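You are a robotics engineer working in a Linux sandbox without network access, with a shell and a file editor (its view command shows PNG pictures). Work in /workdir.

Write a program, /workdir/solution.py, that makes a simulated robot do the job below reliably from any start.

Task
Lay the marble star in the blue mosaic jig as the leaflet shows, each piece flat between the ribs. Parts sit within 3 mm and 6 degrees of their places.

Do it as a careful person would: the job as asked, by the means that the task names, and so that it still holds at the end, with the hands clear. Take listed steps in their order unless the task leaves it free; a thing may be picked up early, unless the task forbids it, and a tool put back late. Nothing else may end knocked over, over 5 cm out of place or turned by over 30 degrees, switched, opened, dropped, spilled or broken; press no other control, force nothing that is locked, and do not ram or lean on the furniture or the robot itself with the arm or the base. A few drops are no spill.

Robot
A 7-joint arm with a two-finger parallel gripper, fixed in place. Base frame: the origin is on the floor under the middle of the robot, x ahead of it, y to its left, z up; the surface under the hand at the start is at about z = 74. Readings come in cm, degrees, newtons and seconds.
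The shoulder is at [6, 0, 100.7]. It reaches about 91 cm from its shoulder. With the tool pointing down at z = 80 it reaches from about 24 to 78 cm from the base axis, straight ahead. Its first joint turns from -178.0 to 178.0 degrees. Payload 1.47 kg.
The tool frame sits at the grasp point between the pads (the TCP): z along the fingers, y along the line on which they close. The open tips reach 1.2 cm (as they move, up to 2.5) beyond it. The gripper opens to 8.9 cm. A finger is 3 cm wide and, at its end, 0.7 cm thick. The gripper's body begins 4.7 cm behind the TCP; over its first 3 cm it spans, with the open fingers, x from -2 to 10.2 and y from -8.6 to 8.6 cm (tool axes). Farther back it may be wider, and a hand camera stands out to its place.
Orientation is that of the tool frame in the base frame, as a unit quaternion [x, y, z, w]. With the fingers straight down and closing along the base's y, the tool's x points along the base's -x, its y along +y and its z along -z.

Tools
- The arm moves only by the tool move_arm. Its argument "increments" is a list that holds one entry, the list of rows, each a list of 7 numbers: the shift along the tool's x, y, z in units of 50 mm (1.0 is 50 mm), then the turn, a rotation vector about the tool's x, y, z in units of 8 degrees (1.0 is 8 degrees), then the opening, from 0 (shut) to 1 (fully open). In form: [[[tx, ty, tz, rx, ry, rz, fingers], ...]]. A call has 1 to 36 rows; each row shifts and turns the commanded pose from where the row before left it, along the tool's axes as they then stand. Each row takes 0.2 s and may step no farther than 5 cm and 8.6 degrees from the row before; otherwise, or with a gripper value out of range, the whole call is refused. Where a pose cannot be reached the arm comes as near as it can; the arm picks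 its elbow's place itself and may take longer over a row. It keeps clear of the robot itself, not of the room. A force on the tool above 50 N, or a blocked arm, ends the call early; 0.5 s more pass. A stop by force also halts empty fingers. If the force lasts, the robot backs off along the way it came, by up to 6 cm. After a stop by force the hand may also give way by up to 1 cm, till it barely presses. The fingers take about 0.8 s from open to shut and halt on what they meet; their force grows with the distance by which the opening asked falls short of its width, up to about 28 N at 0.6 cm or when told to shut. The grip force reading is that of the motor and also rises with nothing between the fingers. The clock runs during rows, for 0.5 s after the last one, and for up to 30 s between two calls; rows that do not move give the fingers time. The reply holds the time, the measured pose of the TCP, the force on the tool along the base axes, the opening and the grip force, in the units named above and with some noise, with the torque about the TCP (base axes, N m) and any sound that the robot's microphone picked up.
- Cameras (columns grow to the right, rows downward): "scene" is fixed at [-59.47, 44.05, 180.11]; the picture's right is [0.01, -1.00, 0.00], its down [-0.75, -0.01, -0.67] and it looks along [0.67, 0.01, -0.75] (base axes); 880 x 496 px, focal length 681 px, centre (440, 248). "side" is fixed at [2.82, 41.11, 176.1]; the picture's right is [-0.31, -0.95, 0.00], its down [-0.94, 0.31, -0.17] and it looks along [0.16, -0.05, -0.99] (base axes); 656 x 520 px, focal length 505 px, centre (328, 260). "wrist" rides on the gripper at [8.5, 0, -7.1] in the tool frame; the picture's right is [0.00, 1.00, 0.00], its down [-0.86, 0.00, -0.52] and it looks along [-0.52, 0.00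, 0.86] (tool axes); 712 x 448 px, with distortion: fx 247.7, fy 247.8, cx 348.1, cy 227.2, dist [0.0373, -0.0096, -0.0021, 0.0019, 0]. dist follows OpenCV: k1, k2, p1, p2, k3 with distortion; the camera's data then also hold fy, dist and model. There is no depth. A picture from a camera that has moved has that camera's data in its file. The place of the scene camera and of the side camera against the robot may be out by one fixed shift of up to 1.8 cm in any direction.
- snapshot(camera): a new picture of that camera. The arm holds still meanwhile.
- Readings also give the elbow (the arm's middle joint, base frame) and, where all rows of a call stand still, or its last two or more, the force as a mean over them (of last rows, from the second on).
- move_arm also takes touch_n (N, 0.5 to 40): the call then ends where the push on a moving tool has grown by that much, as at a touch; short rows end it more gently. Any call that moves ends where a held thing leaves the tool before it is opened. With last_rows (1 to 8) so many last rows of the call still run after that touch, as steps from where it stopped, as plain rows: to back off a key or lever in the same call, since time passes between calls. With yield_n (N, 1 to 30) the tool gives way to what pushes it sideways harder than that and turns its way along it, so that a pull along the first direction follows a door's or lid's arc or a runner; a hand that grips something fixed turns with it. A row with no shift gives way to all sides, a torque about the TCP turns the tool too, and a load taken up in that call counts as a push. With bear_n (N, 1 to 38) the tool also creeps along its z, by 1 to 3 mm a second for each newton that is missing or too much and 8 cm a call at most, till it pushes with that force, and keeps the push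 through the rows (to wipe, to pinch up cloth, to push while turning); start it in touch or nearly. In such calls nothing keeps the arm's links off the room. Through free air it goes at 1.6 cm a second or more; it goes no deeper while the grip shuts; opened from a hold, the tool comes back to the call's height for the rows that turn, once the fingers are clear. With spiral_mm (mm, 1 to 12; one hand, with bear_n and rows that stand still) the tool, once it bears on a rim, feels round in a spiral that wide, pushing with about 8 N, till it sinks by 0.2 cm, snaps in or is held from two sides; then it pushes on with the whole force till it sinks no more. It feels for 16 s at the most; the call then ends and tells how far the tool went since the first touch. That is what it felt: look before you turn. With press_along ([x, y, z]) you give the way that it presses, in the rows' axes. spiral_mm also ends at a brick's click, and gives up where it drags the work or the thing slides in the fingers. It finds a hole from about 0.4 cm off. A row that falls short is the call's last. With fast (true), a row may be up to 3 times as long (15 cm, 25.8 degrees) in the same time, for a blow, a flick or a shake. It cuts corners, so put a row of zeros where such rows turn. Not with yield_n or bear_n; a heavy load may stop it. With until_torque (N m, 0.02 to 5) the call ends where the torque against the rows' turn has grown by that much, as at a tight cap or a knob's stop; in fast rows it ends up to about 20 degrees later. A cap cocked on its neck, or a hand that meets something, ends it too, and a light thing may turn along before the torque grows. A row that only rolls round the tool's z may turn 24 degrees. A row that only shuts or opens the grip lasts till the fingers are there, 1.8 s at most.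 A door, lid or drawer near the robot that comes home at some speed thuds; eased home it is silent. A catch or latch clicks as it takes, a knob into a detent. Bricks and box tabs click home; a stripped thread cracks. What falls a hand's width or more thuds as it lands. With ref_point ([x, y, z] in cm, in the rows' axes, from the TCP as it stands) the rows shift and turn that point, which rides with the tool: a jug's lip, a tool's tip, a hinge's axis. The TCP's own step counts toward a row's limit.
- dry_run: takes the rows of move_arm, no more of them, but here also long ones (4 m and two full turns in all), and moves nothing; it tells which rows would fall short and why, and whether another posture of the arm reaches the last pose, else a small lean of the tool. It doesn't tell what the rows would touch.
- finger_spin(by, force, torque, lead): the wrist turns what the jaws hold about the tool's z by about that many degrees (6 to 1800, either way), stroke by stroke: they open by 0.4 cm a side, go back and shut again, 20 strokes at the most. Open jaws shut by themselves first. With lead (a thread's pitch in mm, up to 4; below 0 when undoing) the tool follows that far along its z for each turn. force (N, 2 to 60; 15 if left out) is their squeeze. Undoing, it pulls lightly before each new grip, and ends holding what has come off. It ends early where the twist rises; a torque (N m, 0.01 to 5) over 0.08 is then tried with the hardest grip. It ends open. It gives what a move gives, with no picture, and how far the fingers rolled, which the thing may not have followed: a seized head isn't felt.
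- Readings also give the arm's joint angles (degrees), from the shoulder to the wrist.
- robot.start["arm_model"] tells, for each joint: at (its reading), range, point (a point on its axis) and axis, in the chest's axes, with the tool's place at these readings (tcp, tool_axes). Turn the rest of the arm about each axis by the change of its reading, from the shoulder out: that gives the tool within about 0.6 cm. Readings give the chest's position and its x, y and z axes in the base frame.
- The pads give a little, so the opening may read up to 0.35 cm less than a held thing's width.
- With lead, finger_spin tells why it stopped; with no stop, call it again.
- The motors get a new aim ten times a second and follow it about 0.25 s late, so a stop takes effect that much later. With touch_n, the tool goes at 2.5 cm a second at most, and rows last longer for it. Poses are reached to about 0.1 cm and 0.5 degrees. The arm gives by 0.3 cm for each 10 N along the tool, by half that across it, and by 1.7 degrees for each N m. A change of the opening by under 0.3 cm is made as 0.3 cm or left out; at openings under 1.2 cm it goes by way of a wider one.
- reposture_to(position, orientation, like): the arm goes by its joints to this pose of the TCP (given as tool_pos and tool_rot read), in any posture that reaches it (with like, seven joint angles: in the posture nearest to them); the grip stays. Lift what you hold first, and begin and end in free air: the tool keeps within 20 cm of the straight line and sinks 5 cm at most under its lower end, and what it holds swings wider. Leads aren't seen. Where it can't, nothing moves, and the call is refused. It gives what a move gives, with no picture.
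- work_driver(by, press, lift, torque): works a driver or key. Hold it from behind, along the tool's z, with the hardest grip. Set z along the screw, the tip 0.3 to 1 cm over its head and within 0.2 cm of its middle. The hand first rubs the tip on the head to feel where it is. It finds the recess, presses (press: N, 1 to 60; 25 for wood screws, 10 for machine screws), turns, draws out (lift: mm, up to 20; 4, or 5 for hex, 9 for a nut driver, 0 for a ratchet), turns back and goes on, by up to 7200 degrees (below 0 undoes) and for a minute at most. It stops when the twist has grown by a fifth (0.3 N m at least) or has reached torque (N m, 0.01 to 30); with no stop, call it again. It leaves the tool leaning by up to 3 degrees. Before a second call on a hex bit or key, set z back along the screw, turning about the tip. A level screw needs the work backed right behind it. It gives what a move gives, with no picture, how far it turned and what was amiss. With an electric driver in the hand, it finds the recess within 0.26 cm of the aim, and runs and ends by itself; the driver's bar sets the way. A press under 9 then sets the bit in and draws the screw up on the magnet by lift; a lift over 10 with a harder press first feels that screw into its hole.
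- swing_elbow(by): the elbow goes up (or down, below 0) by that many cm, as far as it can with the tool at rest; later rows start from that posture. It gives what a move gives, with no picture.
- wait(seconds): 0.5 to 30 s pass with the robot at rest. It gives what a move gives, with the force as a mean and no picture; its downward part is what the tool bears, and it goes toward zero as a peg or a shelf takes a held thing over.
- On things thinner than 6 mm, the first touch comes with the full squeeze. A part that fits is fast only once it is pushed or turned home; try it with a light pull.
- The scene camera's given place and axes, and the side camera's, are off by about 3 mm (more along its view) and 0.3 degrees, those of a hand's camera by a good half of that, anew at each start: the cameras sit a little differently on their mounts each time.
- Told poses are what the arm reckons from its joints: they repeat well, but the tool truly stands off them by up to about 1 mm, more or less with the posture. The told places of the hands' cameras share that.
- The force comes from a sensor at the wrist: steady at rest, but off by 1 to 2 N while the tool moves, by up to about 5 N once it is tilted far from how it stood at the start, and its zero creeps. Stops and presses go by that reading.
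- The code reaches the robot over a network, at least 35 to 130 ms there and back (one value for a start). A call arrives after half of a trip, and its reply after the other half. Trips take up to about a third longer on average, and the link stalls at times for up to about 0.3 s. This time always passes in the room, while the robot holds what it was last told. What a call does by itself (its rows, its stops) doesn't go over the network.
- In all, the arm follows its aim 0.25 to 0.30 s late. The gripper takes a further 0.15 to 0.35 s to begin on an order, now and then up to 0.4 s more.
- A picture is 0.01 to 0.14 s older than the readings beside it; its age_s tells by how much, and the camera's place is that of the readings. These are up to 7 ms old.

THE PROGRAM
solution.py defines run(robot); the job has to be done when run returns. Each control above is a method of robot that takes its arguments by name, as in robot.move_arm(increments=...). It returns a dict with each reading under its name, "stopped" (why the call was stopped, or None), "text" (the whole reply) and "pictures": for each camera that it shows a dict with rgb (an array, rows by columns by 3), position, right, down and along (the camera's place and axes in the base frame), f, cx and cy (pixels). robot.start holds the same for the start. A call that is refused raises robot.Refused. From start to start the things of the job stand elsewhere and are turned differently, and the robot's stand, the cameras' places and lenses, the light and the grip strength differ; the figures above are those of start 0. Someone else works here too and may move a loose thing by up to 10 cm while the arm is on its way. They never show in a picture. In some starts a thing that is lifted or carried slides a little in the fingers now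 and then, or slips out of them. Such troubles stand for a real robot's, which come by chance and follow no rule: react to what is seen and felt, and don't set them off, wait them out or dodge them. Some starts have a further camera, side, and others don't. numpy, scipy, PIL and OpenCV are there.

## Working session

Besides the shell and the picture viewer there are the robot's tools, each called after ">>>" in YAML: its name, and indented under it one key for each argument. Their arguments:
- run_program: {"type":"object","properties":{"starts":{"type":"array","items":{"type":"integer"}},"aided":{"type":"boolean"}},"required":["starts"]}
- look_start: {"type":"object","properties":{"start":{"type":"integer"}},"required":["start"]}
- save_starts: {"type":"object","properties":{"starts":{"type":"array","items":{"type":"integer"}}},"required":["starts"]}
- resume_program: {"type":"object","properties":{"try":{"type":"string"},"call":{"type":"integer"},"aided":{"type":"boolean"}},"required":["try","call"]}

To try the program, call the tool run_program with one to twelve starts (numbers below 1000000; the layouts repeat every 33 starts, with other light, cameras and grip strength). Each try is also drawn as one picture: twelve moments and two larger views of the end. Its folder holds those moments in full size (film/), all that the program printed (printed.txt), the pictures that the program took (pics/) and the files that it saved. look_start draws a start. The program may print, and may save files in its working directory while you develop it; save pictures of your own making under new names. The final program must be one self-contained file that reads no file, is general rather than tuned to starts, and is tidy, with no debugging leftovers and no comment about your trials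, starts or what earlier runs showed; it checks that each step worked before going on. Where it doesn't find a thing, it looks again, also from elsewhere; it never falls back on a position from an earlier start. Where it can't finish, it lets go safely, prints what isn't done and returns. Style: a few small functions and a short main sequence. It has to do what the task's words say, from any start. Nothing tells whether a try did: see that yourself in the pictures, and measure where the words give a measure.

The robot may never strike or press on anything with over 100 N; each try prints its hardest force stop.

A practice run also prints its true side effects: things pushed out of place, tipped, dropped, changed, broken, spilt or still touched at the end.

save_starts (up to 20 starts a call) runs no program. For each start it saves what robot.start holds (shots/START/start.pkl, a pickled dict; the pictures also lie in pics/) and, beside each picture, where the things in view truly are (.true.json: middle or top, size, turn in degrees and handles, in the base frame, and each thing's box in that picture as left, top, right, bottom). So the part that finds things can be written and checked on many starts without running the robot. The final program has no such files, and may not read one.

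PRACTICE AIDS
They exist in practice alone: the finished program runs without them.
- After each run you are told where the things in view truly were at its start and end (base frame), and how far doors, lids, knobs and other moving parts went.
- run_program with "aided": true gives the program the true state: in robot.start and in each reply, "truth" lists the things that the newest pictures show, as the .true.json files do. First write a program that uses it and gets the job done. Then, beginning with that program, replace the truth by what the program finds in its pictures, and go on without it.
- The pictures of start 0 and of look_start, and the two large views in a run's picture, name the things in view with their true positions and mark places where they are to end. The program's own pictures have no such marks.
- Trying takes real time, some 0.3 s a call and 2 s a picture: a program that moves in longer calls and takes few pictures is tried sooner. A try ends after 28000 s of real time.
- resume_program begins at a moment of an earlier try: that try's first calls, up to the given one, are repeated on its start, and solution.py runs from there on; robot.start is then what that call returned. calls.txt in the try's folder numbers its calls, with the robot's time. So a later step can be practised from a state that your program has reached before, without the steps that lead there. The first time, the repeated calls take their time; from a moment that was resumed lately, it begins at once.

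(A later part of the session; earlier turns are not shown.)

```bash
cd /workdir && cat src/c_arm.py src/d_pieces.py
```

```text
# ---------------------------------------------------------------- the arm

MAX_TURN = 172.0


def tip_length(width):
    """How far the finger tips reach beyond the TCP; they swing out on links as the gripper shuts."""
    return np.sqrt(5.5 ** 2 - (3.55 - (FULL_OPEN - width) / 2) ** 2) - 3.0


def reach(lean):
    """How far from the shoulder the TCP gets, low over the table, with the arm stretched."""
    cos, sin, _ = unit(lean)
    return np.sqrt(64.9 ** 2 - (23.4 - 24.7 * cos + 7.6 * sin) ** 2) + 24.7 * sin + 7.6 * cos


def raised(stance, by):
    return np.add(stance, [0, 0, by, 0, 0])


def hand_balls(width):
    """The hand as balls in the tool frame: rows of x, y, z and radius."""
    finger = np.array([(0, width / 2 + 0.3, 1, 1.6), (0, width / 2 + 0.9, -2, 2), (0, width / 2 + 2.4, -4.8, 2.2)])
    body = [(8.5, 0, -7.1, 2.4), (5, 0, -9, 3.5), (0, 0, -9, 5), (0, 0, -16, 6.5), (0, 0, -24, 6.5)]
    return np.vstack([finger, finger * [1, -1, 1, 1], body])


def hide_hand(view, tool, width):
    """Marks what the fingers, their links and the gripper's body cover in the hand's picture."""
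    pad, tip = width / 2, tip_length(width)
    parts = [lattice((-1.55, 1.55), (pad, pad + 0.75), (tip, tip - 4)),
             lattice((-1.55, 1.55), (pad + 0.3, pad + 1.3), (tip - 1.8, tip - 5)),
             np.vstack([lattice((-1.7, 1.7), (pad + 0.3, pad + 1.8), (tip - 3.6, tip - 5)),
                        lattice((-1.7, 1.7), (pad + 0.3, pad + 4.6), (tip - 6.4, tip - 7))])]
    for side in (1, -1):
        for part in parts:
            view.hide(apply(tool, part * [1, side, 1]), 1)
    view.clear[int(view.project(apply(tool, [2, 0, -4.4]))[1]):] = 0


class Arm:
    """Moves the hand through stances: x, y, z, turn and lean.

    Turn is the direction of the hand's camera, counted from straight out from the shoulder; it is
    near the last joint's angle and so must not wrap. Lean tips the fingers away from the shoulder.
    """

    def __init__(self, robot):
        self.robot = robot
        self.reading = robot.start
        self.shoulder = np.add(robot.start["chest position"], robot.start["arm_model"]["point"][1])
        self.camera = np.linalg.inv(self.pose) @ told_pose(robot.start["pictures"]["wrist"])
        self.width = FULL_OPEN
        self.aim = self.pose
        self.stance = np.r_[self.place, self.turn_to(self.place, yaw_of(self.aim)), 0.0]
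        self.stance[3] = wrap(self.stance[3] + robot.start["joint angles"][6]) - robot.start["joint angles"][6]

    @property
    def place(self):
        return np.array(self.reading["tool_pos"], float)

    @property
    def pose(self):
        pose = frame(self.place)
        pose[:3, :3] = Rotation.from_quat(self.reading["tool_rot"]).as_matrix()
        return pose

    @property
    def opening(self):
        return self.reading["gripper_width"]

    def bearing(self, point):
        return np.degrees(np.arctan2(point[1] - self.shoulder[1], point[0] - self.shoulder[0]))

    def turn_to(self, point, yaw):
        return wrap(yaw - self.bearing(point))

    def pose_at(self, stance):
        return frame(stance[:3], self.bearing(stance), -stance[4]) @ frame(yaw=stance[3], roll=180)

    def path(self, stances, step=4.0):
        """The way through the stances, cut into steps that a row can make."""
        path = [np.array(stances[0], float)]
        for goal in np.array(stances[1:], float):
            start = path[-1]
            swing = np.abs(goal - start)[3:].sum() + 1.3 * abs(self.bearing(goal) - self.bearing(start))
            count = int(np.ceil(max(np.linalg.norm((goal - start)[:3]) / step, swing / 7.5, 1)))
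            path += list(np.linspace(start, goal, count + 1)[1:])
        return path

    def rows(self, stances):
        """The rows that take the commanded pose through the stances."""
        rows = []
        for goal in map(self.pose_at, stances):
            step = np.linalg.inv(self.aim) @ goal
            turn = Rotation.from_matrix(step[:3, :3]).as_rotvec(degrees=True)
            step = np.r_[step[:3, 3] / max(1, np.linalg.norm(step[:3, 3]) / 4.9), turn / max(1, np.linalg.norm(turn) / 8.4)]
            self.aim = nudged(self.aim, step)
            rows.append([float(v) for v in (*step[:3] / 5, *step[3:] / 8, self.width / FULL_OPEN)])
        return rows

    def go(self, *stances, width=None, step=4.0, rest=1, **options):
        """Goes through the stances; tells whether it got there."""
        self.width = self.width if width is None else min(width, FULL_OPEN)
        path = self.path([self.stance, *stances], step)
        path = path[1:] + [path[-1]] * rest
        for first in range(0, len(path), 36):
            part = path[first:first + 36]
            self.reading = self.robot.move_arm(increments=[self.rows(part)], **options)
            if self.reading["stopped"] or np.linalg.norm(self.place - self.aim[:3, 3]) > 0.8:
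                self.aim = self.pose
                self.stance = np.r_[self.place, min(part, key=lambda s: np.linalg.norm(self.pose_at(s) - self.aim))[3:]]
                self.stance[3] += wrap(yaw_of(self.aim) - yaw_of(self.pose_at(self.stance)))
                return False
            self.stance = part[-1]
        if len(path) > rest + 2:
            self.correct_aim()
        return True

    def correct_aim(self):
        """Draws the reckoned commanded pose toward the measured one, so that errors don't add up."""
        off = np.linalg.inv(self.aim) @ self.pose
        step = np.r_[off[:3, 3], Rotation.from_matrix(off[:3, :3]).as_rotvec(degrees=True)]
        far = np.linalg.norm(step[:3]) > 0.2 or np.linalg.norm(step[3:]) > 0.8
        self.aim = nudged(self.aim, step * (1 if far else 0.25))

    def sink(self, stance, gently, **options):
        """Goes to the stance from above, the last cm gently, and stops at a touch."""
        return self.go(*(raised(stance, h) for h in np.arange(round(gently * 10), -1, -1) / 10),
                       step=0.5, touch_n=3.5, **options)

    def grip(self, width):
        self.go(width=width, rest=4)

    def straighten(self):
        """Puts the elbow back on top and undoes the twist that the upper arm gathers as the hand turns."""
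        if abs(self.reading["joint angles"][2]) > 30:
            self.reading = self.robot.swing_elbow(by=20)
        if abs(self.reading["joint angles"][2]) > 50:
            bearing, turn = self.bearing(self.place), self.stance[3]
            upright = np.r_[(self.shoulder + 44 * unit(bearing))[:2], TABLE + 21, turn, 0]
            self.go(raised(self.stance, max(0, upright[2] - self.stance[2])), upright)
            self.reading = self.robot.swing_elbow(by=20)
            with suppress(self.robot.Refused):
                self.reading = self.robot.reposture_to(
                    position=list(self.reading["tool_pos"]), orientation=list(self.reading["tool_rot"]),
                    like=[float(angle) for angle in (bearing, 0, 0, 120, 0, 60, -turn)])
            self.aim = self.pose

    def look(self, camera="wrist"):
        picture = self.robot.snapshot(camera=camera)["pictures"][camera]
        if camera != "wrist":
            return View(picture, told_pose(picture))
        view = View(picture, self.pose @ self.camera)
        hide_hand(view, self.pose, self.opening)
        return view

# ---------------------------------------------------------------- the pieces

@dataclass(eq=False)
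class Pinch:
    """A way to hold a shape: the directions of the tool's x and y, and the highest points that the pads touch."""
    heading: float
    across: np.ndarray
    middle: np.ndarray
    width: float
    touches: np.ndarray
    risk: float = 0.3        # of the piece twisting or squeezing out
    central: bool = False    # only such a pinch sets a piece exactly enough for laying it


@dataclass(eq=False)
class Shape:
    """A piece's frame lies in the middle of its top face. Headings are those of its central pinches."""
    name: str
    corners: np.ndarray
    period: int
    headings: tuple

    def __post_init__(self):
        self.corners = np.c_[self.corners, np.zeros(len(self.corners))]
        self.sides = np.roll(self.corners, -1, 0) - self.corners
        self.normals = np.cross(self.sides, [0, 0, 1]) / np.linalg.norm(self.sides, axis=1)[:, None]
        self.body = np.vstack([self.corners, self.corners - [0, 0, THICK]])
        self.border = self.outline(np.linspace(0.1, 0.9, 5))
        self.rims = np.vstack([self.outline(np.linspace(0, 1, 25)) - [0, 0, down] for down in (0, THICK)])
        self.middle = self.corners.mean(0)
        self.centre = self.body.mean(0)
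        self.face = np.vstack([self.middle + k * (self.border - self.middle) for k in (0.25, 0.5, 0.75)])
        pinches = [self.pinch(heading, shift) for heading in np.arange(-180, 180, 22.5) for shift in np.arange(-4, 4.1, 0.5)]
        self.pinches = [pinch for pinch in pinches if pinch]

    def outline(self, shares):
        return (shares[:, None, None] * self.sides + self.corners).reshape(-1, 3)

    def pinch(self, heading, shift):
        """The pinch with the pads that far off the origin, or None where they would squeeze the shape out."""
        points = self.outline(np.linspace(0, 1, 200))
        x, y = points @ unit(heading), points @ unit(heading + 90)
        under, well_under = np.abs(x - shift) < PAD / 2, np.abs(x - shift) < PAD / 2 - 0.3
        if not well_under.any() or np.ptp(y[well_under]) < max(1.5, np.ptp(y[under]) - 0.28):
            return None
        low, high = y[under].min(), y[under].max()
        a, b = (under & (np.abs(y - edge) < 0.03) for edge in (low, high))
        if max(x[a].min() - x[b].max(), x[b].min() - x[a].max()) > 0.05:
            return None
        middle = shift * unit(heading) + (low + high) / 2 * unit(heading + 90) - [0, 0, THICK / 2]
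        touches = np.array([points[a].mean(0), points[b].mean(0)])
        taper = high - low - np.ptp(y[well_under])
        risk = 0.3 * flat_distance(touches.mean(0), self.middle) + 4 * taper + 0.5 * (high - low > 5.5)
        return Pinch(heading, unit(heading + 90), middle, high - low, touches, risk, shift == 0 and heading in self.headings)


DIAMOND = Shape("diamond", [(4.465, 0), (0, 1.85), (-4.465, 0), (0, -1.85)], 180, (22.5, -22.5, 157.5, -157.5))
TRIANGLE = Shape("triangle", [(-1.668, 0), (1.668, -3.335), (1.668, 3.335)], 360, (90, -90))
SQUARE = Shape("square", [(2.5, -2.5), (2.5, 2.5), (-2.5, 2.5), (-2.5, -2.5)], 90, (0, 90, -180, -90))
SHAPES = {"green": DIAMOND, "red": DIAMOND, "white": TRIANGLE, "black": SQUARE}
LABELS = {"green": GREEN, "red": RED, "white": WHITE, "black": BLACK}


@dataclass(eq=False)
class Piece:
    colour: str
    pose: np.ndarray
    score: float = 0.0

    @property
    def shape(self):
        return SHAPES[self.colour]

    @property
    def place(self):
        return self.pose[:3, 3]

    @property
    def on_table(self):
        return self.place[2] < TABLE + THICK + 0.42 and tilt_of(self.pose) < 8

    @cached_property
    def body(self):
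        return apply(self.pose, self.shape.body)

    @cached_property
    def footprint(self):
        return ConvexHull(self.body[:, :2]).equations

    def covers(self, points, margin):
        return np.all(points[:, :2] @ self.footprint[:, :2].T + self.footprint[:, 2] < margin, 1)

    def pinches(self):
        """By the edges while the piece is fairly level, by the faces where it is steep."""
        shape, tilt = self.shape, tilt_of(self.pose)
        level = np.degrees(np.arctan2(-self.pose[2, 0], self.pose[2, 1]))
        faces = [Pinch(level + turn, np.eye(3)[2], shape.centre, THICK, shape.body[[self.body[:, 2].argmax()]])
                 for turn in (0, 180)]
        return shape.pinches * bool(tilt < 55) + faces * bool(tilt > 25)


def slopes(rgb, angles, clear, strict):
    """For each direction of the normal, the slope of the colours per pixel where an edge runs that way."""
    tone = cv2.GaussianBlur(np.log(rgb.clip(0) + 20), (0, 0), 0.8)
    dy, dx = cv2.erode(np.float32(clear), np.ones((3, 3)))[..., None] * np.gradient(tone, axis=(0, 1))
    xx, xy, yy = (cv2.GaussianBlur(np.sum(a * b, 2), (0, 0), 0.5) for a, b in ((dx, dx), (dx, dy), (dy, dy)))
    for nx, ny, _ in np.float32([unit(angle) for angle in angles]):
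        across = nx * nx * xx + 2 * nx * ny * xy + ny * ny * yy
        yield np.sqrt(np.maximum(0, across - strict * (xx + yy - across)))


def line_strengths(view, grid, z, angles):
    """For each direction of the normal, how clearly a straight edge runs through each grid point, 0 to 1."""
    step = float(grid[0, 1, 0] - grid[0, 0, 0])
    rgb, clear = view.from_above(grid, z)
    local, maps = level_grid((0, 0), step * np.ceil(2.0 / step), step), []
    for angle, slope in zip(angles, slopes(rgb, angles, clear, 7)):
        nx, ny, _ = unit(angle)
        kernel = np.maximum(0, 1 - np.abs(local @ [nx, ny]) / step) * (np.abs(local @ [ny, -nx]) < 1.9)
        maps.append(cv2.filter2D(slope / (slope + 0.4 * step), -1, np.float32(kernel / kernel.sum())))
    return maps


def outline_guesses(view, centre, half, shapes, step=0.2):
    """Poses at which all sides of a shape lie on edges: a list of (shape, pose, how clearly)."""
    grid = level_grid(centre, half + 3, step)
    angles = np.arange(0, 180, 5.625)
    upper, lower = (line_strengths(view, grid, z, angles) for z in (TABLE + THICK, TABLE))
    to_camera = np.float32(view.pose[:2, 3] - grid)
    votes = []
    for k, angle in enumerate(np.r_[angles, angles + 180]):
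        facing = to_camera @ np.float32(unit(angle)[:2]) > 0
        a, b = upper[k % len(angles)], lower[k % len(angles)]
        vote = np.where(facing, 0.35 * (a + b) + 0.3 * np.maximum(a, b), a)
        votes.append(np.pad(np.log(vote + 0.03), 20, constant_values=-4))
    size, guesses = len(grid), []
    for shape in shapes:
        best, best_yaw = np.full((size, size), -9, np.float32), np.zeros((size, size))
        first = np.degrees(np.arctan2(shape.normals[:, 1], shape.normals[:, 0]))
        for yaw in np.arange(0, shape.period, 5.625):
            middles = apply(frame(yaw=yaw), shape.corners + shape.sides / 2)[:, :2]
            total = np.mean([votes[round((yaw + angle) / 5.625) % len(votes)][y:y + size, x:x + size]
                             for angle, (x, y) in zip(first, 20 + np.int32((middles / step).round()))], 0)
            best_yaw[total > best] = yaw
            best = np.maximum(best, total)
        summit = (best == cv2.dilate(best, np.ones((5, 5)))) & (best > np.log(0.22))
        guesses += [(shape, frame([*grid[k], TABLE + THICK], best_yaw[k]), np.exp(best[k])) for k in zip(*np.nonzero(summit))]
    return guesses


def edge_peak(view, points, normal, search, side=0.0):
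    """The strongest edge along a straight run of points: (its pixel, its normal, its strength, usable points).

    The pixel belongs to the middle of the usable points. A side other than 0 limits the search there.
    """
    offsets = np.arange(-search - 1.5, search + 1.6, 0.25)
    _, across, colours, clear = view.profiles(points, np.tile(normal, (len(points), 1)), offsets)
    if clear.sum() < 4:
        return None
    slope = gaussian_filter1d(np.log(colours[clear].clip(0) + 20), 2, axis=1, order=1) * 4
    score = np.linalg.norm(np.median(slope, 0), axis=1) * np.exp(-0.5 * (offsets / (1.2 * search)) ** 2)
    (shift,), (strength,) = peaks((score * (offsets * side < side ** 2 + 1e-9))[None, 5:-5], offsets[5:-5])
    across = across[clear].mean(0)
    return view.project(points[clear].mean(0)) + shift * across, across, strength, clear


def match_piece(view, shape, pose, search, feet):
    """Looks for the middle of the piece's bevelled top edges and maybe for its foot, each edge in two halves.

    Gives rows of (point in the piece's frame, pixel, pixel normal, strength, trust, number of the half).
    """
    camera, rows = apply(np.linalg.inv(pose), view.pose[:3, 3]), []
    for half in range(2 * len(shape.sides)):
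        corner, side, normal = shape.corners[half // 2], shape.sides[half // 2], shape.normals[half // 2]
        edge = corner + (np.linspace(0.08, 0.5, 9) + 0.42 * (half % 2))[:, None] * side
        upper, lower = edge - 0.05 * normal - [0, 0, 0.06], edge - 0.025 * normal - [0, 0, THICK]
        a, b, c = view.project(apply(pose, [upper[0], upper[-1], lower[0]]))
        flank = abs(np.linalg.det([b - a, c - a])) / (np.linalg.norm(b - a) + 1e-9)
        if (camera - corner) @ normal < 0:
            lines = [(upper, 0, 1)]
        elif flank < 3.5:
            lines = [(lower if feet else upper, 0, 1)]
        else:
            lines = [(upper, 0.6 * flank, 0.4), (lower, -0.6 * flank, 1)][:1 + feet]
        for points, limit, trust in lines:
            peak = edge_peak(view, apply(pose, points), pose[:3, :3] @ normal, search, limit)
            if peak:
                pixel, across, strength, used = peak
                rows.append([*points[used].mean(0), *pixel, *across, strength, trust * strength / (strength + 0.05), half])
    return np.array(rows).reshape(-1, 10)


# How far a piece may be off a guess: x, y, z and the turns about them.
FLAT = np.array([1.0, 1.0, 0.001, 0.01, 0.01, 10.0])
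HELD = np.array([0.5, 0.06, 0.02, 0.1, 0.2, 0.4])
CARRIED = np.array([0.05, 0.06, 0.07, 0.1, 0.5, 0.4])


def fit_piece(views, shape, guess, spread=FLAT, heading=0.0, feet=True):
    """Refines a pose on the edges; gives it and, for each side, how well it shows there (nan: hidden).

    The spread counts from the guess along the piece's axes, turned by the heading.
    """
    def moved(x):
        return nudged(guess @ axes, x) @ axes.T

    def errors(x):
        pose = moved(x)
        return np.concatenate([np.sum((view.project(apply(pose, m[:, :3])) - m[:, 3:5]) * m[:, 5:7], 1)
                               for view, m in zip(views, matches)])

    x, axes = np.zeros(6), frame(yaw=heading)
    for search in (5, 3, 3):
        matches = [match_piece(view, shape, moved(x), search, feet) for view in views]
        strength, trust, half = np.vstack(matches)[:, 7:].T
        if len(trust) < 4:
            return guess, np.zeros(len(shape.sides))
        x = least_squares(lambda x: np.r_[robust(errors(x), 0.15 * search) * trust, 0.4 * x / spread], x,
                          x_scale=spread, max_nfev=15).x
    shown = np.exp(-0.5 * (errors(x) * np.maximum(trust, 0.5)) ** 2) * np.tanh(strength / 0.1)
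    sides = [shown[half // 2 == k] for k in range(len(shape.sides))]
    return moved(x), np.array([(side.mean() + np.sort(side)[len(side) // 2:].mean()) / 2 if len(side) else np.nan
                               for side in sides])


def agreement(sides, hidden=0.4):
    """One figure for all sides, 0 to 1; it is low as soon as one side doesn't show."""
    return np.prod(0.02 + np.nan_to_num(sides, nan=hidden)) ** 0.5


def face_share(view, colour, pose):
    """How much of the top face has the piece's colour (glare counts in part); None where it is hidden."""
    face = view.labels_at(apply(pose, SHAPES[colour].face))
    if np.mean(face == HIDDEN) > 0.3:
        return None
    shares = np.bincount(face, minlength=HIDDEN + 1) / np.sum(face != HIDDEN)
    own = shares[LABELS[colour]]
    return own + min(0.9, 0.5 + 2 * own) * (shares[GREY] + shares[WHITE] * (colour != "white"))


def likeness(view, colour, pose, slack):
    """How much the view shows such a piece within the slack of that pose, and other things round it, 0 to 1."""
    shape, inside = SHAPES[colour], face_share(view, colour, pose)
    if inside is None:
        return None
    camera = apply(np.linalg.inv(pose), view.pose[:3, 3])
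    facing = np.sum((camera - shape.corners) * shape.normals, 1) > 0
    border = shape.border.reshape(5, -1, 3)
    rim = view.labels_at(apply(pose, border - (slack + np.linalg.norm(camera) / 150) * shape.normals))
    ring = view.labels_at(apply(pose, border + 0.5 * shape.normals - np.outer(facing, [0, 0, THICK])))
    bare = ((rim == WOOD) | (rim == BLUE)).mean(0)
    ground = np.sum((ring <= RED) & (ring != LABELS[colour])) / max(1, np.sum(ring != HIDDEN))
    return inside * (1 - 0.7 * bare.max()) * (1 - 0.4 * np.mean(ring == LABELS[colour])) * min(1, 0.4 + 1.2 * ground)


def rate(views, colour, pose, slack=0.1):
    scores = [s for s in (likeness(view, colour, pose, slack) for view in views) if s is not None]
    return np.mean(scores) if scores else 0.0


def spot_pieces(views, colours, centre, half):
    """The pieces of these colours that lie flat on the table round the centre, the likeliest first."""
    shapes = list(dict.fromkeys(SHAPES[c] for c in colours))
    guesses = [Piece(colour, pose, vote * rate(views, colour, pose, 0.45))
               for view in views for shape, pose, vote in outline_guesses(view, centre, half, shapes)
               for colour in colours if SHAPES[colour] is shape]
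    found = []
    for guess in sorted((g for g in guesses if g.score > 0.18), key=lambda g: -g.score):
        if not any(flat_distance(guess.place, p.place) < 2.5 and p.score > 0.7 for p in found):
            pose, sides = fit_piece(views, guess.shape, guess.pose)
            found.append(Piece(guess.colour, pose, agreement(sides) * rate(views, guess.colour, pose)))
    best = []
    for piece in sorted(found, key=lambda p: -p.score):
        if piece.score > 0.2 and all(flat_distance(piece.place, p.place) > 3 for p in best):
            best.append(piece)
    return best


# ---------------------------------------------------------------- fallen pieces

class Evidence:
    """What a view holds for and against a piece of one colour, in any pose, besides the known pieces."""

    def __init__(self, view, colour, known):
        self.view, self.shape = view, SHAPES[colour]
        expected = np.full(view.labels.shape, HIDDEN, np.uint8)
        for piece in sorted(known, key=lambda p: -np.linalg.norm(p.place - view.pose[:3, 3])):
            cv2.fillConvexPoly(expected, cv2.convexHull(np.int32(view.project(piece.body).round())), LABELS[piece.colour])
        labels = np.where(view.labels == GREY, WHITE, view.labels)
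        own = labels == LABELS[colour]
        against = ~own & ((labels <= RED) | (labels == expected))
        self.area = cv2.GaussianBlur((np.float32(own & (labels != expected)) - against) * view.clear, (0, 0), 1.0)
        self.edges = np.array([cv2.GaussianBlur(slope / (slope + 0.02) - 0.25, (0, 0), 1.0) * view.clear
                               for slope in slopes(view.rgb, range(90, 270, 10), view.clear, 4)])

    def near(self, points):
        """How much of the colour shows round the points."""
        blurred = cv2.GaussianBlur(self.area, (0, 0), 0.9 * self.view.focal[0] / (self.view.pose[2, 3] - TABLE))
        return map_coordinates(blurred, self.view.project(points).T[::-1], order=0)

    def weigh(self, turns, centres):
        """For each pose: how well it explains the picture, and how sure that makes one of it, 0 to 1."""
        view, core, n = self.view, self.shape.body - self.shape.centre, len(self.shape.corners)
        start, end, left, right = np.array([edge for k in range(n) for edge in (
            (k, (k + 1) % n, k, n), (n + k, n + (k + 1) % n, k, n + 1), (k, n + k, k, (k - 1) % n))]).T
        normals = np.vstack([self.shape.normals, [0, 0, 1], [0, 0, -1]])
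        facing = np.einsum("nij,ni->nj", turns, view.pose[:3, 3] - centres) @ normals.T > (core @ normals.T).max(0)
        corners = view.project(np.einsum("nij,kj->nki", turns, core) + centres[:, None]) @ [1, 1j]
        middle, cm = corners.mean(1, keepdims=True), (centres - view.pose[:3, 3]) @ view.pose[:3, 2:3] / view.focal[0]
        a, b = corners[:, start] - middle, corners[:, end] - middle
        fans = np.abs((a.conj() * b).imag) / 2 * cm ** 2 * (facing[:, left] != facing[:, right])
        lengths = np.abs(b - a) * cm * (facing[:, left] | facing[:, right])
        pixels = middle + np.reshape([0.35, 0.7, 0.92, 1.0, 1.3], (-1, 1, 1, 1)) * np.linspace(a, b, 11)[1::2]
        y, x = (np.int32(z + 0.5).clip(0, size - 1) for z, size in zip((pixels.imag, pixels.real), self.area.shape))
        inside, outside = self.area[y[:3], x[:3]], self.area[y[4], x[4]]
        area = np.sum(fans * inside.mean((0, 1)), 1)
        edge = np.sum(lengths * self.edges[np.int32(np.angle(b - a, True) / 10 + 18.5) % 18, y[3], x[3]].mean(0), 1)
        misfit = np.sum(fans * (outside.clip(0).mean(0) - 2 * inside.clip(max=0).mean((0, 1))), 1) / fans.sum(1)
        sure = np.clip([area / fans.sum(1) / 0.3, edge / lengths.sum(1) / 0.45, 1 - 2 * misfit], 0, 1).prod(0)
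        return np.array([area + edge, sure])


def fit_fallen(evidence, colour, place):
    """The pose near the place that explains the pictures best, by a random search that narrows down."""
    shape, random = SHAPES[colour], np.random.default_rng(0)
    turns, centres = Rotation.random(2000, random_state=0).as_matrix(), place + 0.6 * random.normal(size=(2000, 3))
    groups = 2000
    for keep, scale in zip(np.int32(np.geomspace(200, 4, 16)), np.geomspace(0.6, 0.04, 16)):
        centres[:, 2] = np.maximum(centres[:, 2], TABLE - (turns[:, 2] @ (shape.body - shape.centre).T).min(1))
        scores, sure = np.mean([seen.weigh(turns, centres) for seen in evidence], 0)
        best = scores.reshape(groups, -1).argmax(1) + len(scores) // groups * np.arange(groups)
        best, groups = best[np.argsort(-scores[best])[:keep]], keep
        steps = scale * random.normal(size=(keep, 2000 // keep, 6)) * random.uniform(size=(keep, 2000 // keep, 1))
        steps[:, 0] = 0
        steps, parents = steps.reshape(-1, 6), best.repeat(2000 // keep)
        turns = Rotation.from_rotvec(steps[:, 3:] / 2.5).as_matrix() @ turns[parents]
        centres = centres[parents] + steps[:, :3]
    pose = frame(centres[0])
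    pose[:3, :3] = turns[0]
    return Piece(colour, pose @ frame(roll=180 * (pose[2, 2] < 0)) @ frame(-shape.centre), sure[best[0]])


def spot_fallen(views, colour, centre, half, known):
    """Up to three pieces of the colour round the centre that may lean on something or stand on edge."""
    evidence = [Evidence(view, colour, known) for view in views]
    ticks = np.arange(-half, half, 0.5)
    points = lattice(centre[0] + ticks, centre[1] + ticks, TABLE + np.arange(1, 4, 0.7))
    votes = np.array([seen.near(points) for seen in evidence])
    votes, found = votes.mean(0) + votes.min(0), []
    while len(found) < 3 and votes.max() > 0.1:
        place = points[votes.argmax()]
        piece = fit_fallen(evidence, colour, place)
        if piece.on_table:
            level = frame([*piece.place[:2], TABLE + THICK], yaw_of(piece.pose))
            piece = Piece(colour, fit_piece(views, piece.shape, level)[0], piece.score)
        found.append(piece)
        votes[flat_distance(points.T, place) < 4.5] = 0
    return found
```

```bash
cd /workdir && sed -n 1,330p src/e_job.py
```

```text
# ---------------------------------------------------------------- the star

# Colour, distance and direction of a cell from the middle of the jig, and its yaw; each comes four times.
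RINGS = (("green", 4.989, 22.5, 22.5), ("red", 4.989, 67.5, 67.5), ("white", 7.35, 0, 0), ("black", 9.218, 45, 0))
SEATED = TABLE + FLOOR + THICK   # top of a piece in its cell
DEEP, SHALLOW = 1.1, 0.85       # grip depths; a shallow grip keeps the fingers over the laid neighbours
HOVER = TABLE + 9.5              # TCP height for looks at a piece and for ways with an empty hand
SLIDES = (0, 0.25, 0.4, 0.55)    # how far a piece may have sunk in the fingers on its way
GRIP_REACH = reach(0) - 1.7      # pieces farther out are raked in first
MAX_TRIES, MAX_SURVEYS = 30, 9
TIPPING = 45                     # lean at which a piece that is held by its faces falls flat


class Stuck(Exception):
    """The job can't go on."""


@dataclass(eq=False)
class Cell(Piece):
    """A piece as it is to lie in the jig."""
    filled: bool = False
    disturbed: bool = False


@dataclass(eq=False)
class Grip:
    """A planned grip; once it is made, local is the piece's pose in the tool's frame."""
    piece: Piece
    pinch: Pinch
    stance: np.ndarray
    opening: float  # of the fingers on their way down
    depth: float    # of the finger tips under the piece's top
    cost: float
    local: np.ndarray = None

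    @property
    def exact(self):
        return self.pinch.central and self.piece.on_table and self.depth > SHALLOW - 0.15


class Job:
    def __init__(self, robot):
        self.arm = Arm(robot)
        self.jig = None
        self.sag = 0.0           # how much higher the arm reads than the tool truly is
        self.sheets = []
        self.loose = []          # pieces seen outside their cells
        self.blocked = []        # tool poses at which the fingers met something
        self.lost = []           # where pieces should have been but weren't found
        self.overview = []       # the views of the last survey
        self.spare = []          # pieces that were taken from the table since then, as they lay
        self.surveys = 0
        self.tries = dict.fromkeys(SHAPES, 0)
        self.cells = [Cell(colour, None) for colour, *_ in RINGS for _ in range(4)]

    def empty(self, colour):
        return [cell for cell in self.cells if cell.colour == colour and not cell.filled]

    def laid(self):
        return [cell for cell in self.cells if cell.filled]

    def on_jig(self, points, margin=0.0):
        """Whether the points lie over the jig or over one of its two lugs."""
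        x, y, _ = np.moveaxis(np.abs(apply(np.linalg.inv(self.jig), points)) - margin, -1, 0)
        return (y < RIM_OUT) & (x < RIM_OUT + LUG * (y < LUG / 2))

    def height(self, tips, width):
        """The TCP height that puts the finger tips at that true height."""
        return tips + tip_length(width) + self.sag

    # ------------------------------------------------------------ getting about

    def room(self, stances, width):
        """The least distance between the hand and the leaflets on the way through the stances."""
        balls = hand_balls(width)
        points = np.array([apply(self.arm.pose_at(s), balls[:, :3]) for s in self.arm.path(stances, 2.0)])
        return min([np.min(sheet_distance(sheet, points.reshape(-1, 3)).reshape(len(points), -1) - balls[:, 3])
                    for sheet in self.sheets], default=99)

    def drawn_back(self, stance):
        """The stance moved so far in front of the leaflets that the hand can turn freely."""
        stance = np.array(stance, float)
        for sheet in self.sheets:
            away = unit(yaw_of(sheet))
            if sheet_distance(sheet, stance[None, :3])[0] < 25:
                stance[:3] -= away * max(0, (stance[:3] - sheet[:3, 3]) @ away + 13)
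        return stance

    def travel(self, goal, width=None, **options):
        """Lifts the hand, then goes to the goal, round the leaflets where needed."""
        width = self.arm.width if width is None else width
        up = raised(self.arm.stance, max(0, min(goal[2], HOVER) - self.arm.stance[2]))
        routes = ([up, goal], [up, self.drawn_back(up), self.drawn_back(goal), goal])
        route = max(routes, key=lambda r: min(3, self.room(r, max(width, self.arm.width))))
        return self.arm.go(*route, width=width, **options)

    def look(self):
        view = self.arm.look()
        for sheet in self.sheets:
            view.hide(sheet_points(sheet))
        return view

    def look_from(self, stance):
        self.travel(stance, FULL_OPEN)
        return self.look()

    def by_jig(self, out, left, up, turn, lean=0):
        """A stance counted from the jig, as the shoulder sees it."""
        return np.r_[apply(frame(self.jig[:3, 3], self.arm.bearing(self.jig[:3, 3])), [out, left, up]), turn, lean]

    def feel(self, pose):
        """Touches with shut fingers at the pose; gives how much higher the surface is than the pose."""
        stance = np.r_[pose[:2, 3], self.height(pose[2, 3], 0), self.nearest_turn(pose, 90), 0]
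        self.travel(raised(stance, 2.5), 0, rest=2)
        self.arm.sink(raised(stance, -0.5), 1.0, rest=2)
        return self.arm.place[2] - stance[2]

    def nearest_turn(self, pose, period, heading=0.0):
        """The turn nearest to the present one that sets the tool's x along the heading, give or take periods."""
        turns = [self.arm.turn_to(pose[:3, 3], yaw_of(pose) + heading + k) for k in range(0, 360, period)]
        return min(turns, key=lambda turn: abs(turn - self.arm.stance[3]) + 999 * (abs(turn) > MAX_TURN))

    # ------------------------------------------------------------ looking round

    def find_jig(self):
        """Finds the jig roughly from afar, then exactly from close by, along with the hand camera's mount."""
        arm = self.arm
        for way in (None, 0, 45, -45, 90):
            if way is not None:
                arm.go([*(arm.shoulder + 42 * unit(way))[:2], TABLE + 34, 90, 0])
            score, self.jig = max((spot_jig(arm.look(camera), arm.shoulder[:2] + (25, 0), 65)
                                   for camera in ("scene", "wrist")), key=lambda found: found[0])
            if score > 0.6 and self.measure_jig():
                return
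        raise Stuck("the blue jig was not found")

    def measure_jig(self):
        sense = np.sign(self.arm.stance[3]) or 1
        score, jig = spot_jig(self.look_from(self.by_jig(0, 0, 20, 135 * sense)), self.jig[:2, 3], 20)
        if score < 0.6:
            return False
        self.jig = jig
        views = [self.look_from(self.by_jig(*(side * unit(turn * sense + 90))[:2], up, turn * sense))
                 for turn, side, up in ((135, 6, 13), (45, -6, 10), (-45, 6, 13), (-135, -6, 10))]
        self.jig, mount, found = fit_jig(views, jig)
        print("DEV jig", self.jig[:2, 3], round(yaw_of(self.jig), 2), mount, round(found, 2))
        if found < 0.35:
            return False
        self.arm.camera = nudged(self.arm.camera, mount)
        self.jig = max((self.jig, self.jig @ frame(yaw=90)), key=lambda jig: lug_share(views, jig))
        print("DEV lugs", lug_share(views, self.jig), lug_share(views, self.jig @ frame(yaw=90)))
        for cell, ((_, distance, way, yaw), quarter) in zip(self.cells, product(RINGS, (0, 90, 180, 270))):
            cell.pose = self.jig @ frame(yaw=quarter) @ frame(distance * unit(way) + [0, 0, FLOOR + THICK], yaw)
        return True

    def feel_floor(self):
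        self.arm.straighten()
        poses = [cell.pose @ frame([0, 0, -THICK]) for cell in self.empty("black")]
        above = self.feel(min(poses, key=lambda pose: flat_distance(pose[:3, 3], self.arm.shoulder)))
        self.sag = above if abs(above) < 0.3 else 0.0
        print("DEV sag", round(above, 3))

    def lookouts(self):
        """Stances to look over the table from; later rounds come closer and from other sides."""
        if self.surveys % 3 == 0:
            return [self.by_jig(out, left, 28, 0, 20) for out, left in ((-12, -4), (3, 16), (3, -24))]
        stances = []
        for way in np.arange(0, 360, 60) + 30 * self.surveys:
            places = [self.by_jig(*(distance * unit(way))[:2], 20, turn)
                      for distance in (22, 16, 10, 0) for turn in ((90, 0, -90), (-90, 150, 90))[self.surveys % 2]]
            stances += [s for s in places if 25 < flat_distance(s, self.arm.shoulder) < GRIP_REACH - 5
                        and self.room([s], FULL_OPEN) > 4][:1]
        return stances

    def plausible(self, pieces, score):
        """Those of the sighted pieces that score so well and can be loose ones within reach."""
        return [p for p in pieces if p.score > score and not (p.on_table and self.on_jig(p.place, -1.2))
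                and all(np.linalg.norm(p.place - cell.place) > 1.2 for cell in self.laid())
                and flat_distance(p.place, self.jig[:3, 3]) < 48 and flat_distance(p.place, self.arm.shoulder) < reach(60) + 1]

    def survey(self):
        """Looks over the table for the leaflets and for the pieces that are still to be laid."""
        self.arm.straighten()
        views = [self.look_from(stance) for stance in self.lookouts()]
        if not self.sheets:
            self.sheets = spot_leaflets(views, self.jig, self.arm.bearing(self.jig[:3, 3]))
            views = [view.without(map(sheet_points, self.sheets)) for view in views]
            print("DEV sheets", [np.r_[s[:2, 3], yaw_of(s)].round(1) for s in self.sheets])
        colours = [colour for colour in SHAPES if self.empty(colour)]
        self.loose = self.plausible(spot_pieces(views, colours, self.jig[:3, 3], 46), 0.2)
        self.loose += [piece for piece in self.lost if piece.colour in colours]
        self.overview, self.spare = views, []
        self.surveys += 1
        print("DEV survey", [(p.colour[0], *p.place.round(), round(p.score, 2)) for p in self.loose])

    def bare(self, points):
        """Whether these points of the table are free, by the last survey and by what was moved since."""
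        free = np.any([view.labels_at(points) == WOOD for view in self.overview], 0)
        for piece in self.spare:
            free |= piece.covers(points, 0.7)
        for piece in self.loose:
            free &= ~piece.covers(points, 0.2)
        return free & ~self.on_jig(points)

    def ground(self, points):
        """The height of the highest known thing under the points."""
        tops = [piece.body[:, 2].max() for piece in self.loose + self.laid() if piece.covers(points, 0.15).any()]
        return max(tops + [TABLE + (RIM + 0.1) * self.on_jig(points, 0.1).any()])

    # ------------------------------------------------------------ taking a piece

    def plan_grip(self, piece, pinch, view):
        """How the pinch can be made from straight above, or None; the cost weighs all that may spoil it."""
        middle = apply(piece.pose, pinch.middle)
        axes = frame([*middle[:2], TABLE + THICK], yaw_of(piece.pose @ frame(yaw=pinch.heading)))
        turn = self.arm.turn_to(middle, yaw_of(axes))
        slant = np.linalg.norm(np.cross(piece.pose[:3, :3] @ pinch.across, axes[:3, 1]))
        x, y, _ = np.abs(apply(np.linalg.inv(axes) @ piece.pose, piece.shape.rims)).T
        opening = 2 * y[x < PAD / 2 + 0.2].max(initial=0) + (1.0 if piece.on_table else 1.3)
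        across = np.linspace(pinch.width / 2 + 0.25, opening / 2 + 0.85, 4)
        prints = apply(axes, lattice(np.linspace(-1.6, 1.6, 9), np.r_[across, -across], [0]))
        top = apply(piece.pose, pinch.touches)[:, 2].min()
        deep = SHALLOW if pinch.central and piece.on_table and self.crowded(piece.colour) else DEEP + 2 * slant
        depth = min(deep, top - self.ground(prints) - 0.08)
        stance = np.r_[middle[:2], self.height(top - depth, pinch.width), turn, 0]
        if abs(turn) > MAX_TURN or depth < 0.22 or opening > FULL_OPEN:
            return None
        room = self.room([stance], opening)
        grip = Grip(piece, pinch, stance, opening, depth, max(0, 4 - room) / 4 + 3 * slant + abs(turn - self.arm.stance[3]) / 400)
        if grip.exact:
            grip.cost += self.best_cell(piece, pinch.heading, turn)[0] / 200 + 2 * (deep - depth)
        else:
            grip.cost += 3 + pinch.risk + 1.2 / depth
        grip.cost += sum(4 * (abs(pose[:3, 1] @ axes[:3, 1]) > 0.95) * np.exp(-flat_distance(pose[:3, 3], middle))
                         for pose in self.blocked)
        if view:
            crowd = np.isin(view.labels_at(prints), list(LABELS.values())) & ~self.on_jig(prints)
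            grip.cost += 8 * crowd.mean()
        return grip if room > 1 else None

    def best_grip(self, piece, view=None):
        if flat_distance(piece.place, self.arm.shoulder) > GRIP_REACH:
            return None
        view = view and view.without([piece.body])
        grips = [self.plan_grip(piece, pinch, view) for pinch in piece.pinches()]
        return min(filter(None, grips), key=lambda grip: grip.cost, default=None)

    def best_cell(self, piece, heading, turn):
        """The empty cell that the held piece gets to with the least swing: (swing, cell, turn there)."""
        ways = []
        for cell in self.empty(piece.colour):
            for k in range(0, 360, piece.shape.period):
                there = self.arm.turn_to(cell.place, yaw_of(cell.pose) + heading + k)
                ways.append((abs(there - turn) + 3 * max(0, abs(there) - 135) + 999 * (abs(there) > MAX_TURN), cell, there))
        return min(ways, key=lambda way: way[0])

    def viewpoint(self, piece):
        """A stance that has the piece in the middle of the hand's picture."""
        grip = self.best_grip(piece)
        if grip or self.on_jig(piece.place):
            turn = grip.stance[3] if grip else np.clip(self.arm.stance[3], -150, 150)
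            return np.r_[piece.place[:2], piece.body[:, 2].max() + HOVER - TABLE - THICK, turn, 0]
        lean = next((lean for lean in range(20, 55, 5) if reach(lean) > flat_distance(piece.place, self.arm.shoulder)), 55)
        back = frame(yaw=self.arm.bearing(piece.place), pitch=-lean)[:3, 2]
        stances = [np.r_[piece.place + distance * back, 0, lean] for distance in (10, 14, 20, 28)]
        return max(stances, key=lambda stance: min(2, self.room([stance], FULL_OPEN)))

    def examine(self, piece):
        """Looks at a piece from close by; gives it as it now lies (or None) and the view."""
        for _ in range(3):
            stance = self.viewpoint(piece)
            view = self.look_from(stance)
            found = self.plausible(spot_pieces([view], [piece.colour], piece.place, 11), 0.6)
            if not piece.on_table or all(flat_distance(p.place, piece.place) > 2.5 for p in found):
                found = self.search([view, self.look_from(self.other_side(stance))], piece)
            seen = min(found, key=lambda p: flat_distance(p.place, piece.place) + 4 * p.on_table, default=None)
            print("DEV examine", piece.colour, piece.place, seen and (seen.place, round(yaw_of(seen.pose), 1), round(tilt_of(seen.pose)), round(seen.score, 2)))
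            if seen:
                self.forget(seen)
            if seen is None or flat_distance(seen.place, piece.place) < 2.5:
                return seen, view
            piece = seen
        return None, view

    def search(self, views, piece):
        """Looks for a piece that was moved or has fallen; notes all of its colour that are near."""
        flat = self.plausible(spot_pieces(views, [piece.colour], piece.place, 11), 0.6)
        known = self.laid() + flat + [p for p in self.loose if p.on_table and p.colour != piece.colour]
        found = flat + self.plausible(spot_fallen(views, piece.colour, piece.place, 11, known), 0.42)
        for other in found:
            self.forget(other)
            self.loose.append(other)
        return found

    def forget(self, piece):
        self.loose = [p for p in self.loose if flat_distance(p.place, piece.place) > 2.5 or p.colour != piece.colour]

    def other_side(self, stance):
        """A stance from which the camera sees the same spot from another side."""
        turns = [turn for turn in stance[3] + np.array([100, -100, 60, -60]) if abs(turn) < MAX_TURN]
        stances = [np.r_[stance[:2], stance[2] + up, turn, stance[4]] for up in (1, 8) for turn in turns]
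        return max(stances, key=lambda s: min(2.5, self.room([s], FULL_OPEN)))

    def rake(self, piece):
        """Pulls a piece toward the robot with the tips of the half open fingers; gives it where it should now lie."""
        arm, shape = self.arm, piece.shape
        middle = apply(piece.pose, shape.middle)
        bearing, distance = arm.bearing(middle), flat_distance(middle, arm.shoulder)
        outline = apply(np.linalg.inv(frame(middle, bearing)) @ piece.pose, np.vstack([shape.border, shape.corners]))
        behind = distance + outline[np.abs(outline[:, 1]) > 0.5, 0].max() + 0.7
        for lean in range(20, 61, 5):
            ahead, _, down = frame(pitch=-lean)[:3, :3] @ [-1.5, 0, -tip_length(2.0)]
            out = behind + 1.2 * np.tan(np.radians(lean)) - ahead
            if out < reach(lean) - 1:
                break
        start = np.r_[(arm.shoulder + min(out, reach(lean) - 0.3) * unit(bearing))[:2], TABLE + 0.6 + self.sag - down, 0, lean]
        shift = self.free_way(middle, start, np.clip(distance - GRIP_REACH + 4.5, 5, 10))
        print("DEV rake", start, shift, self.room([start], 2.0), self.room([start, start + shift], 2.0))
        arm.straighten()
        if self.room([start, start + shift], 2.0) < 0.3 or not self.travel(raised(start, 4), 2.0):
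            return piece
        arm.sink(start, 0)
        if arm.place[2] < start[2] + 0.9:
            arm.go(raised(arm.stance + shift, 0.1), step=0.5, touch_n=8)
        moved = arm.stance - start
        arm.go(arm.stance - 0.04 * moved, raised(arm.stance, 5))
        return Piece(piece.colour, frame([*moved[:2], 0]) @ piece.pose, piece.score)

    def free_way(self, middle, start, length):
```

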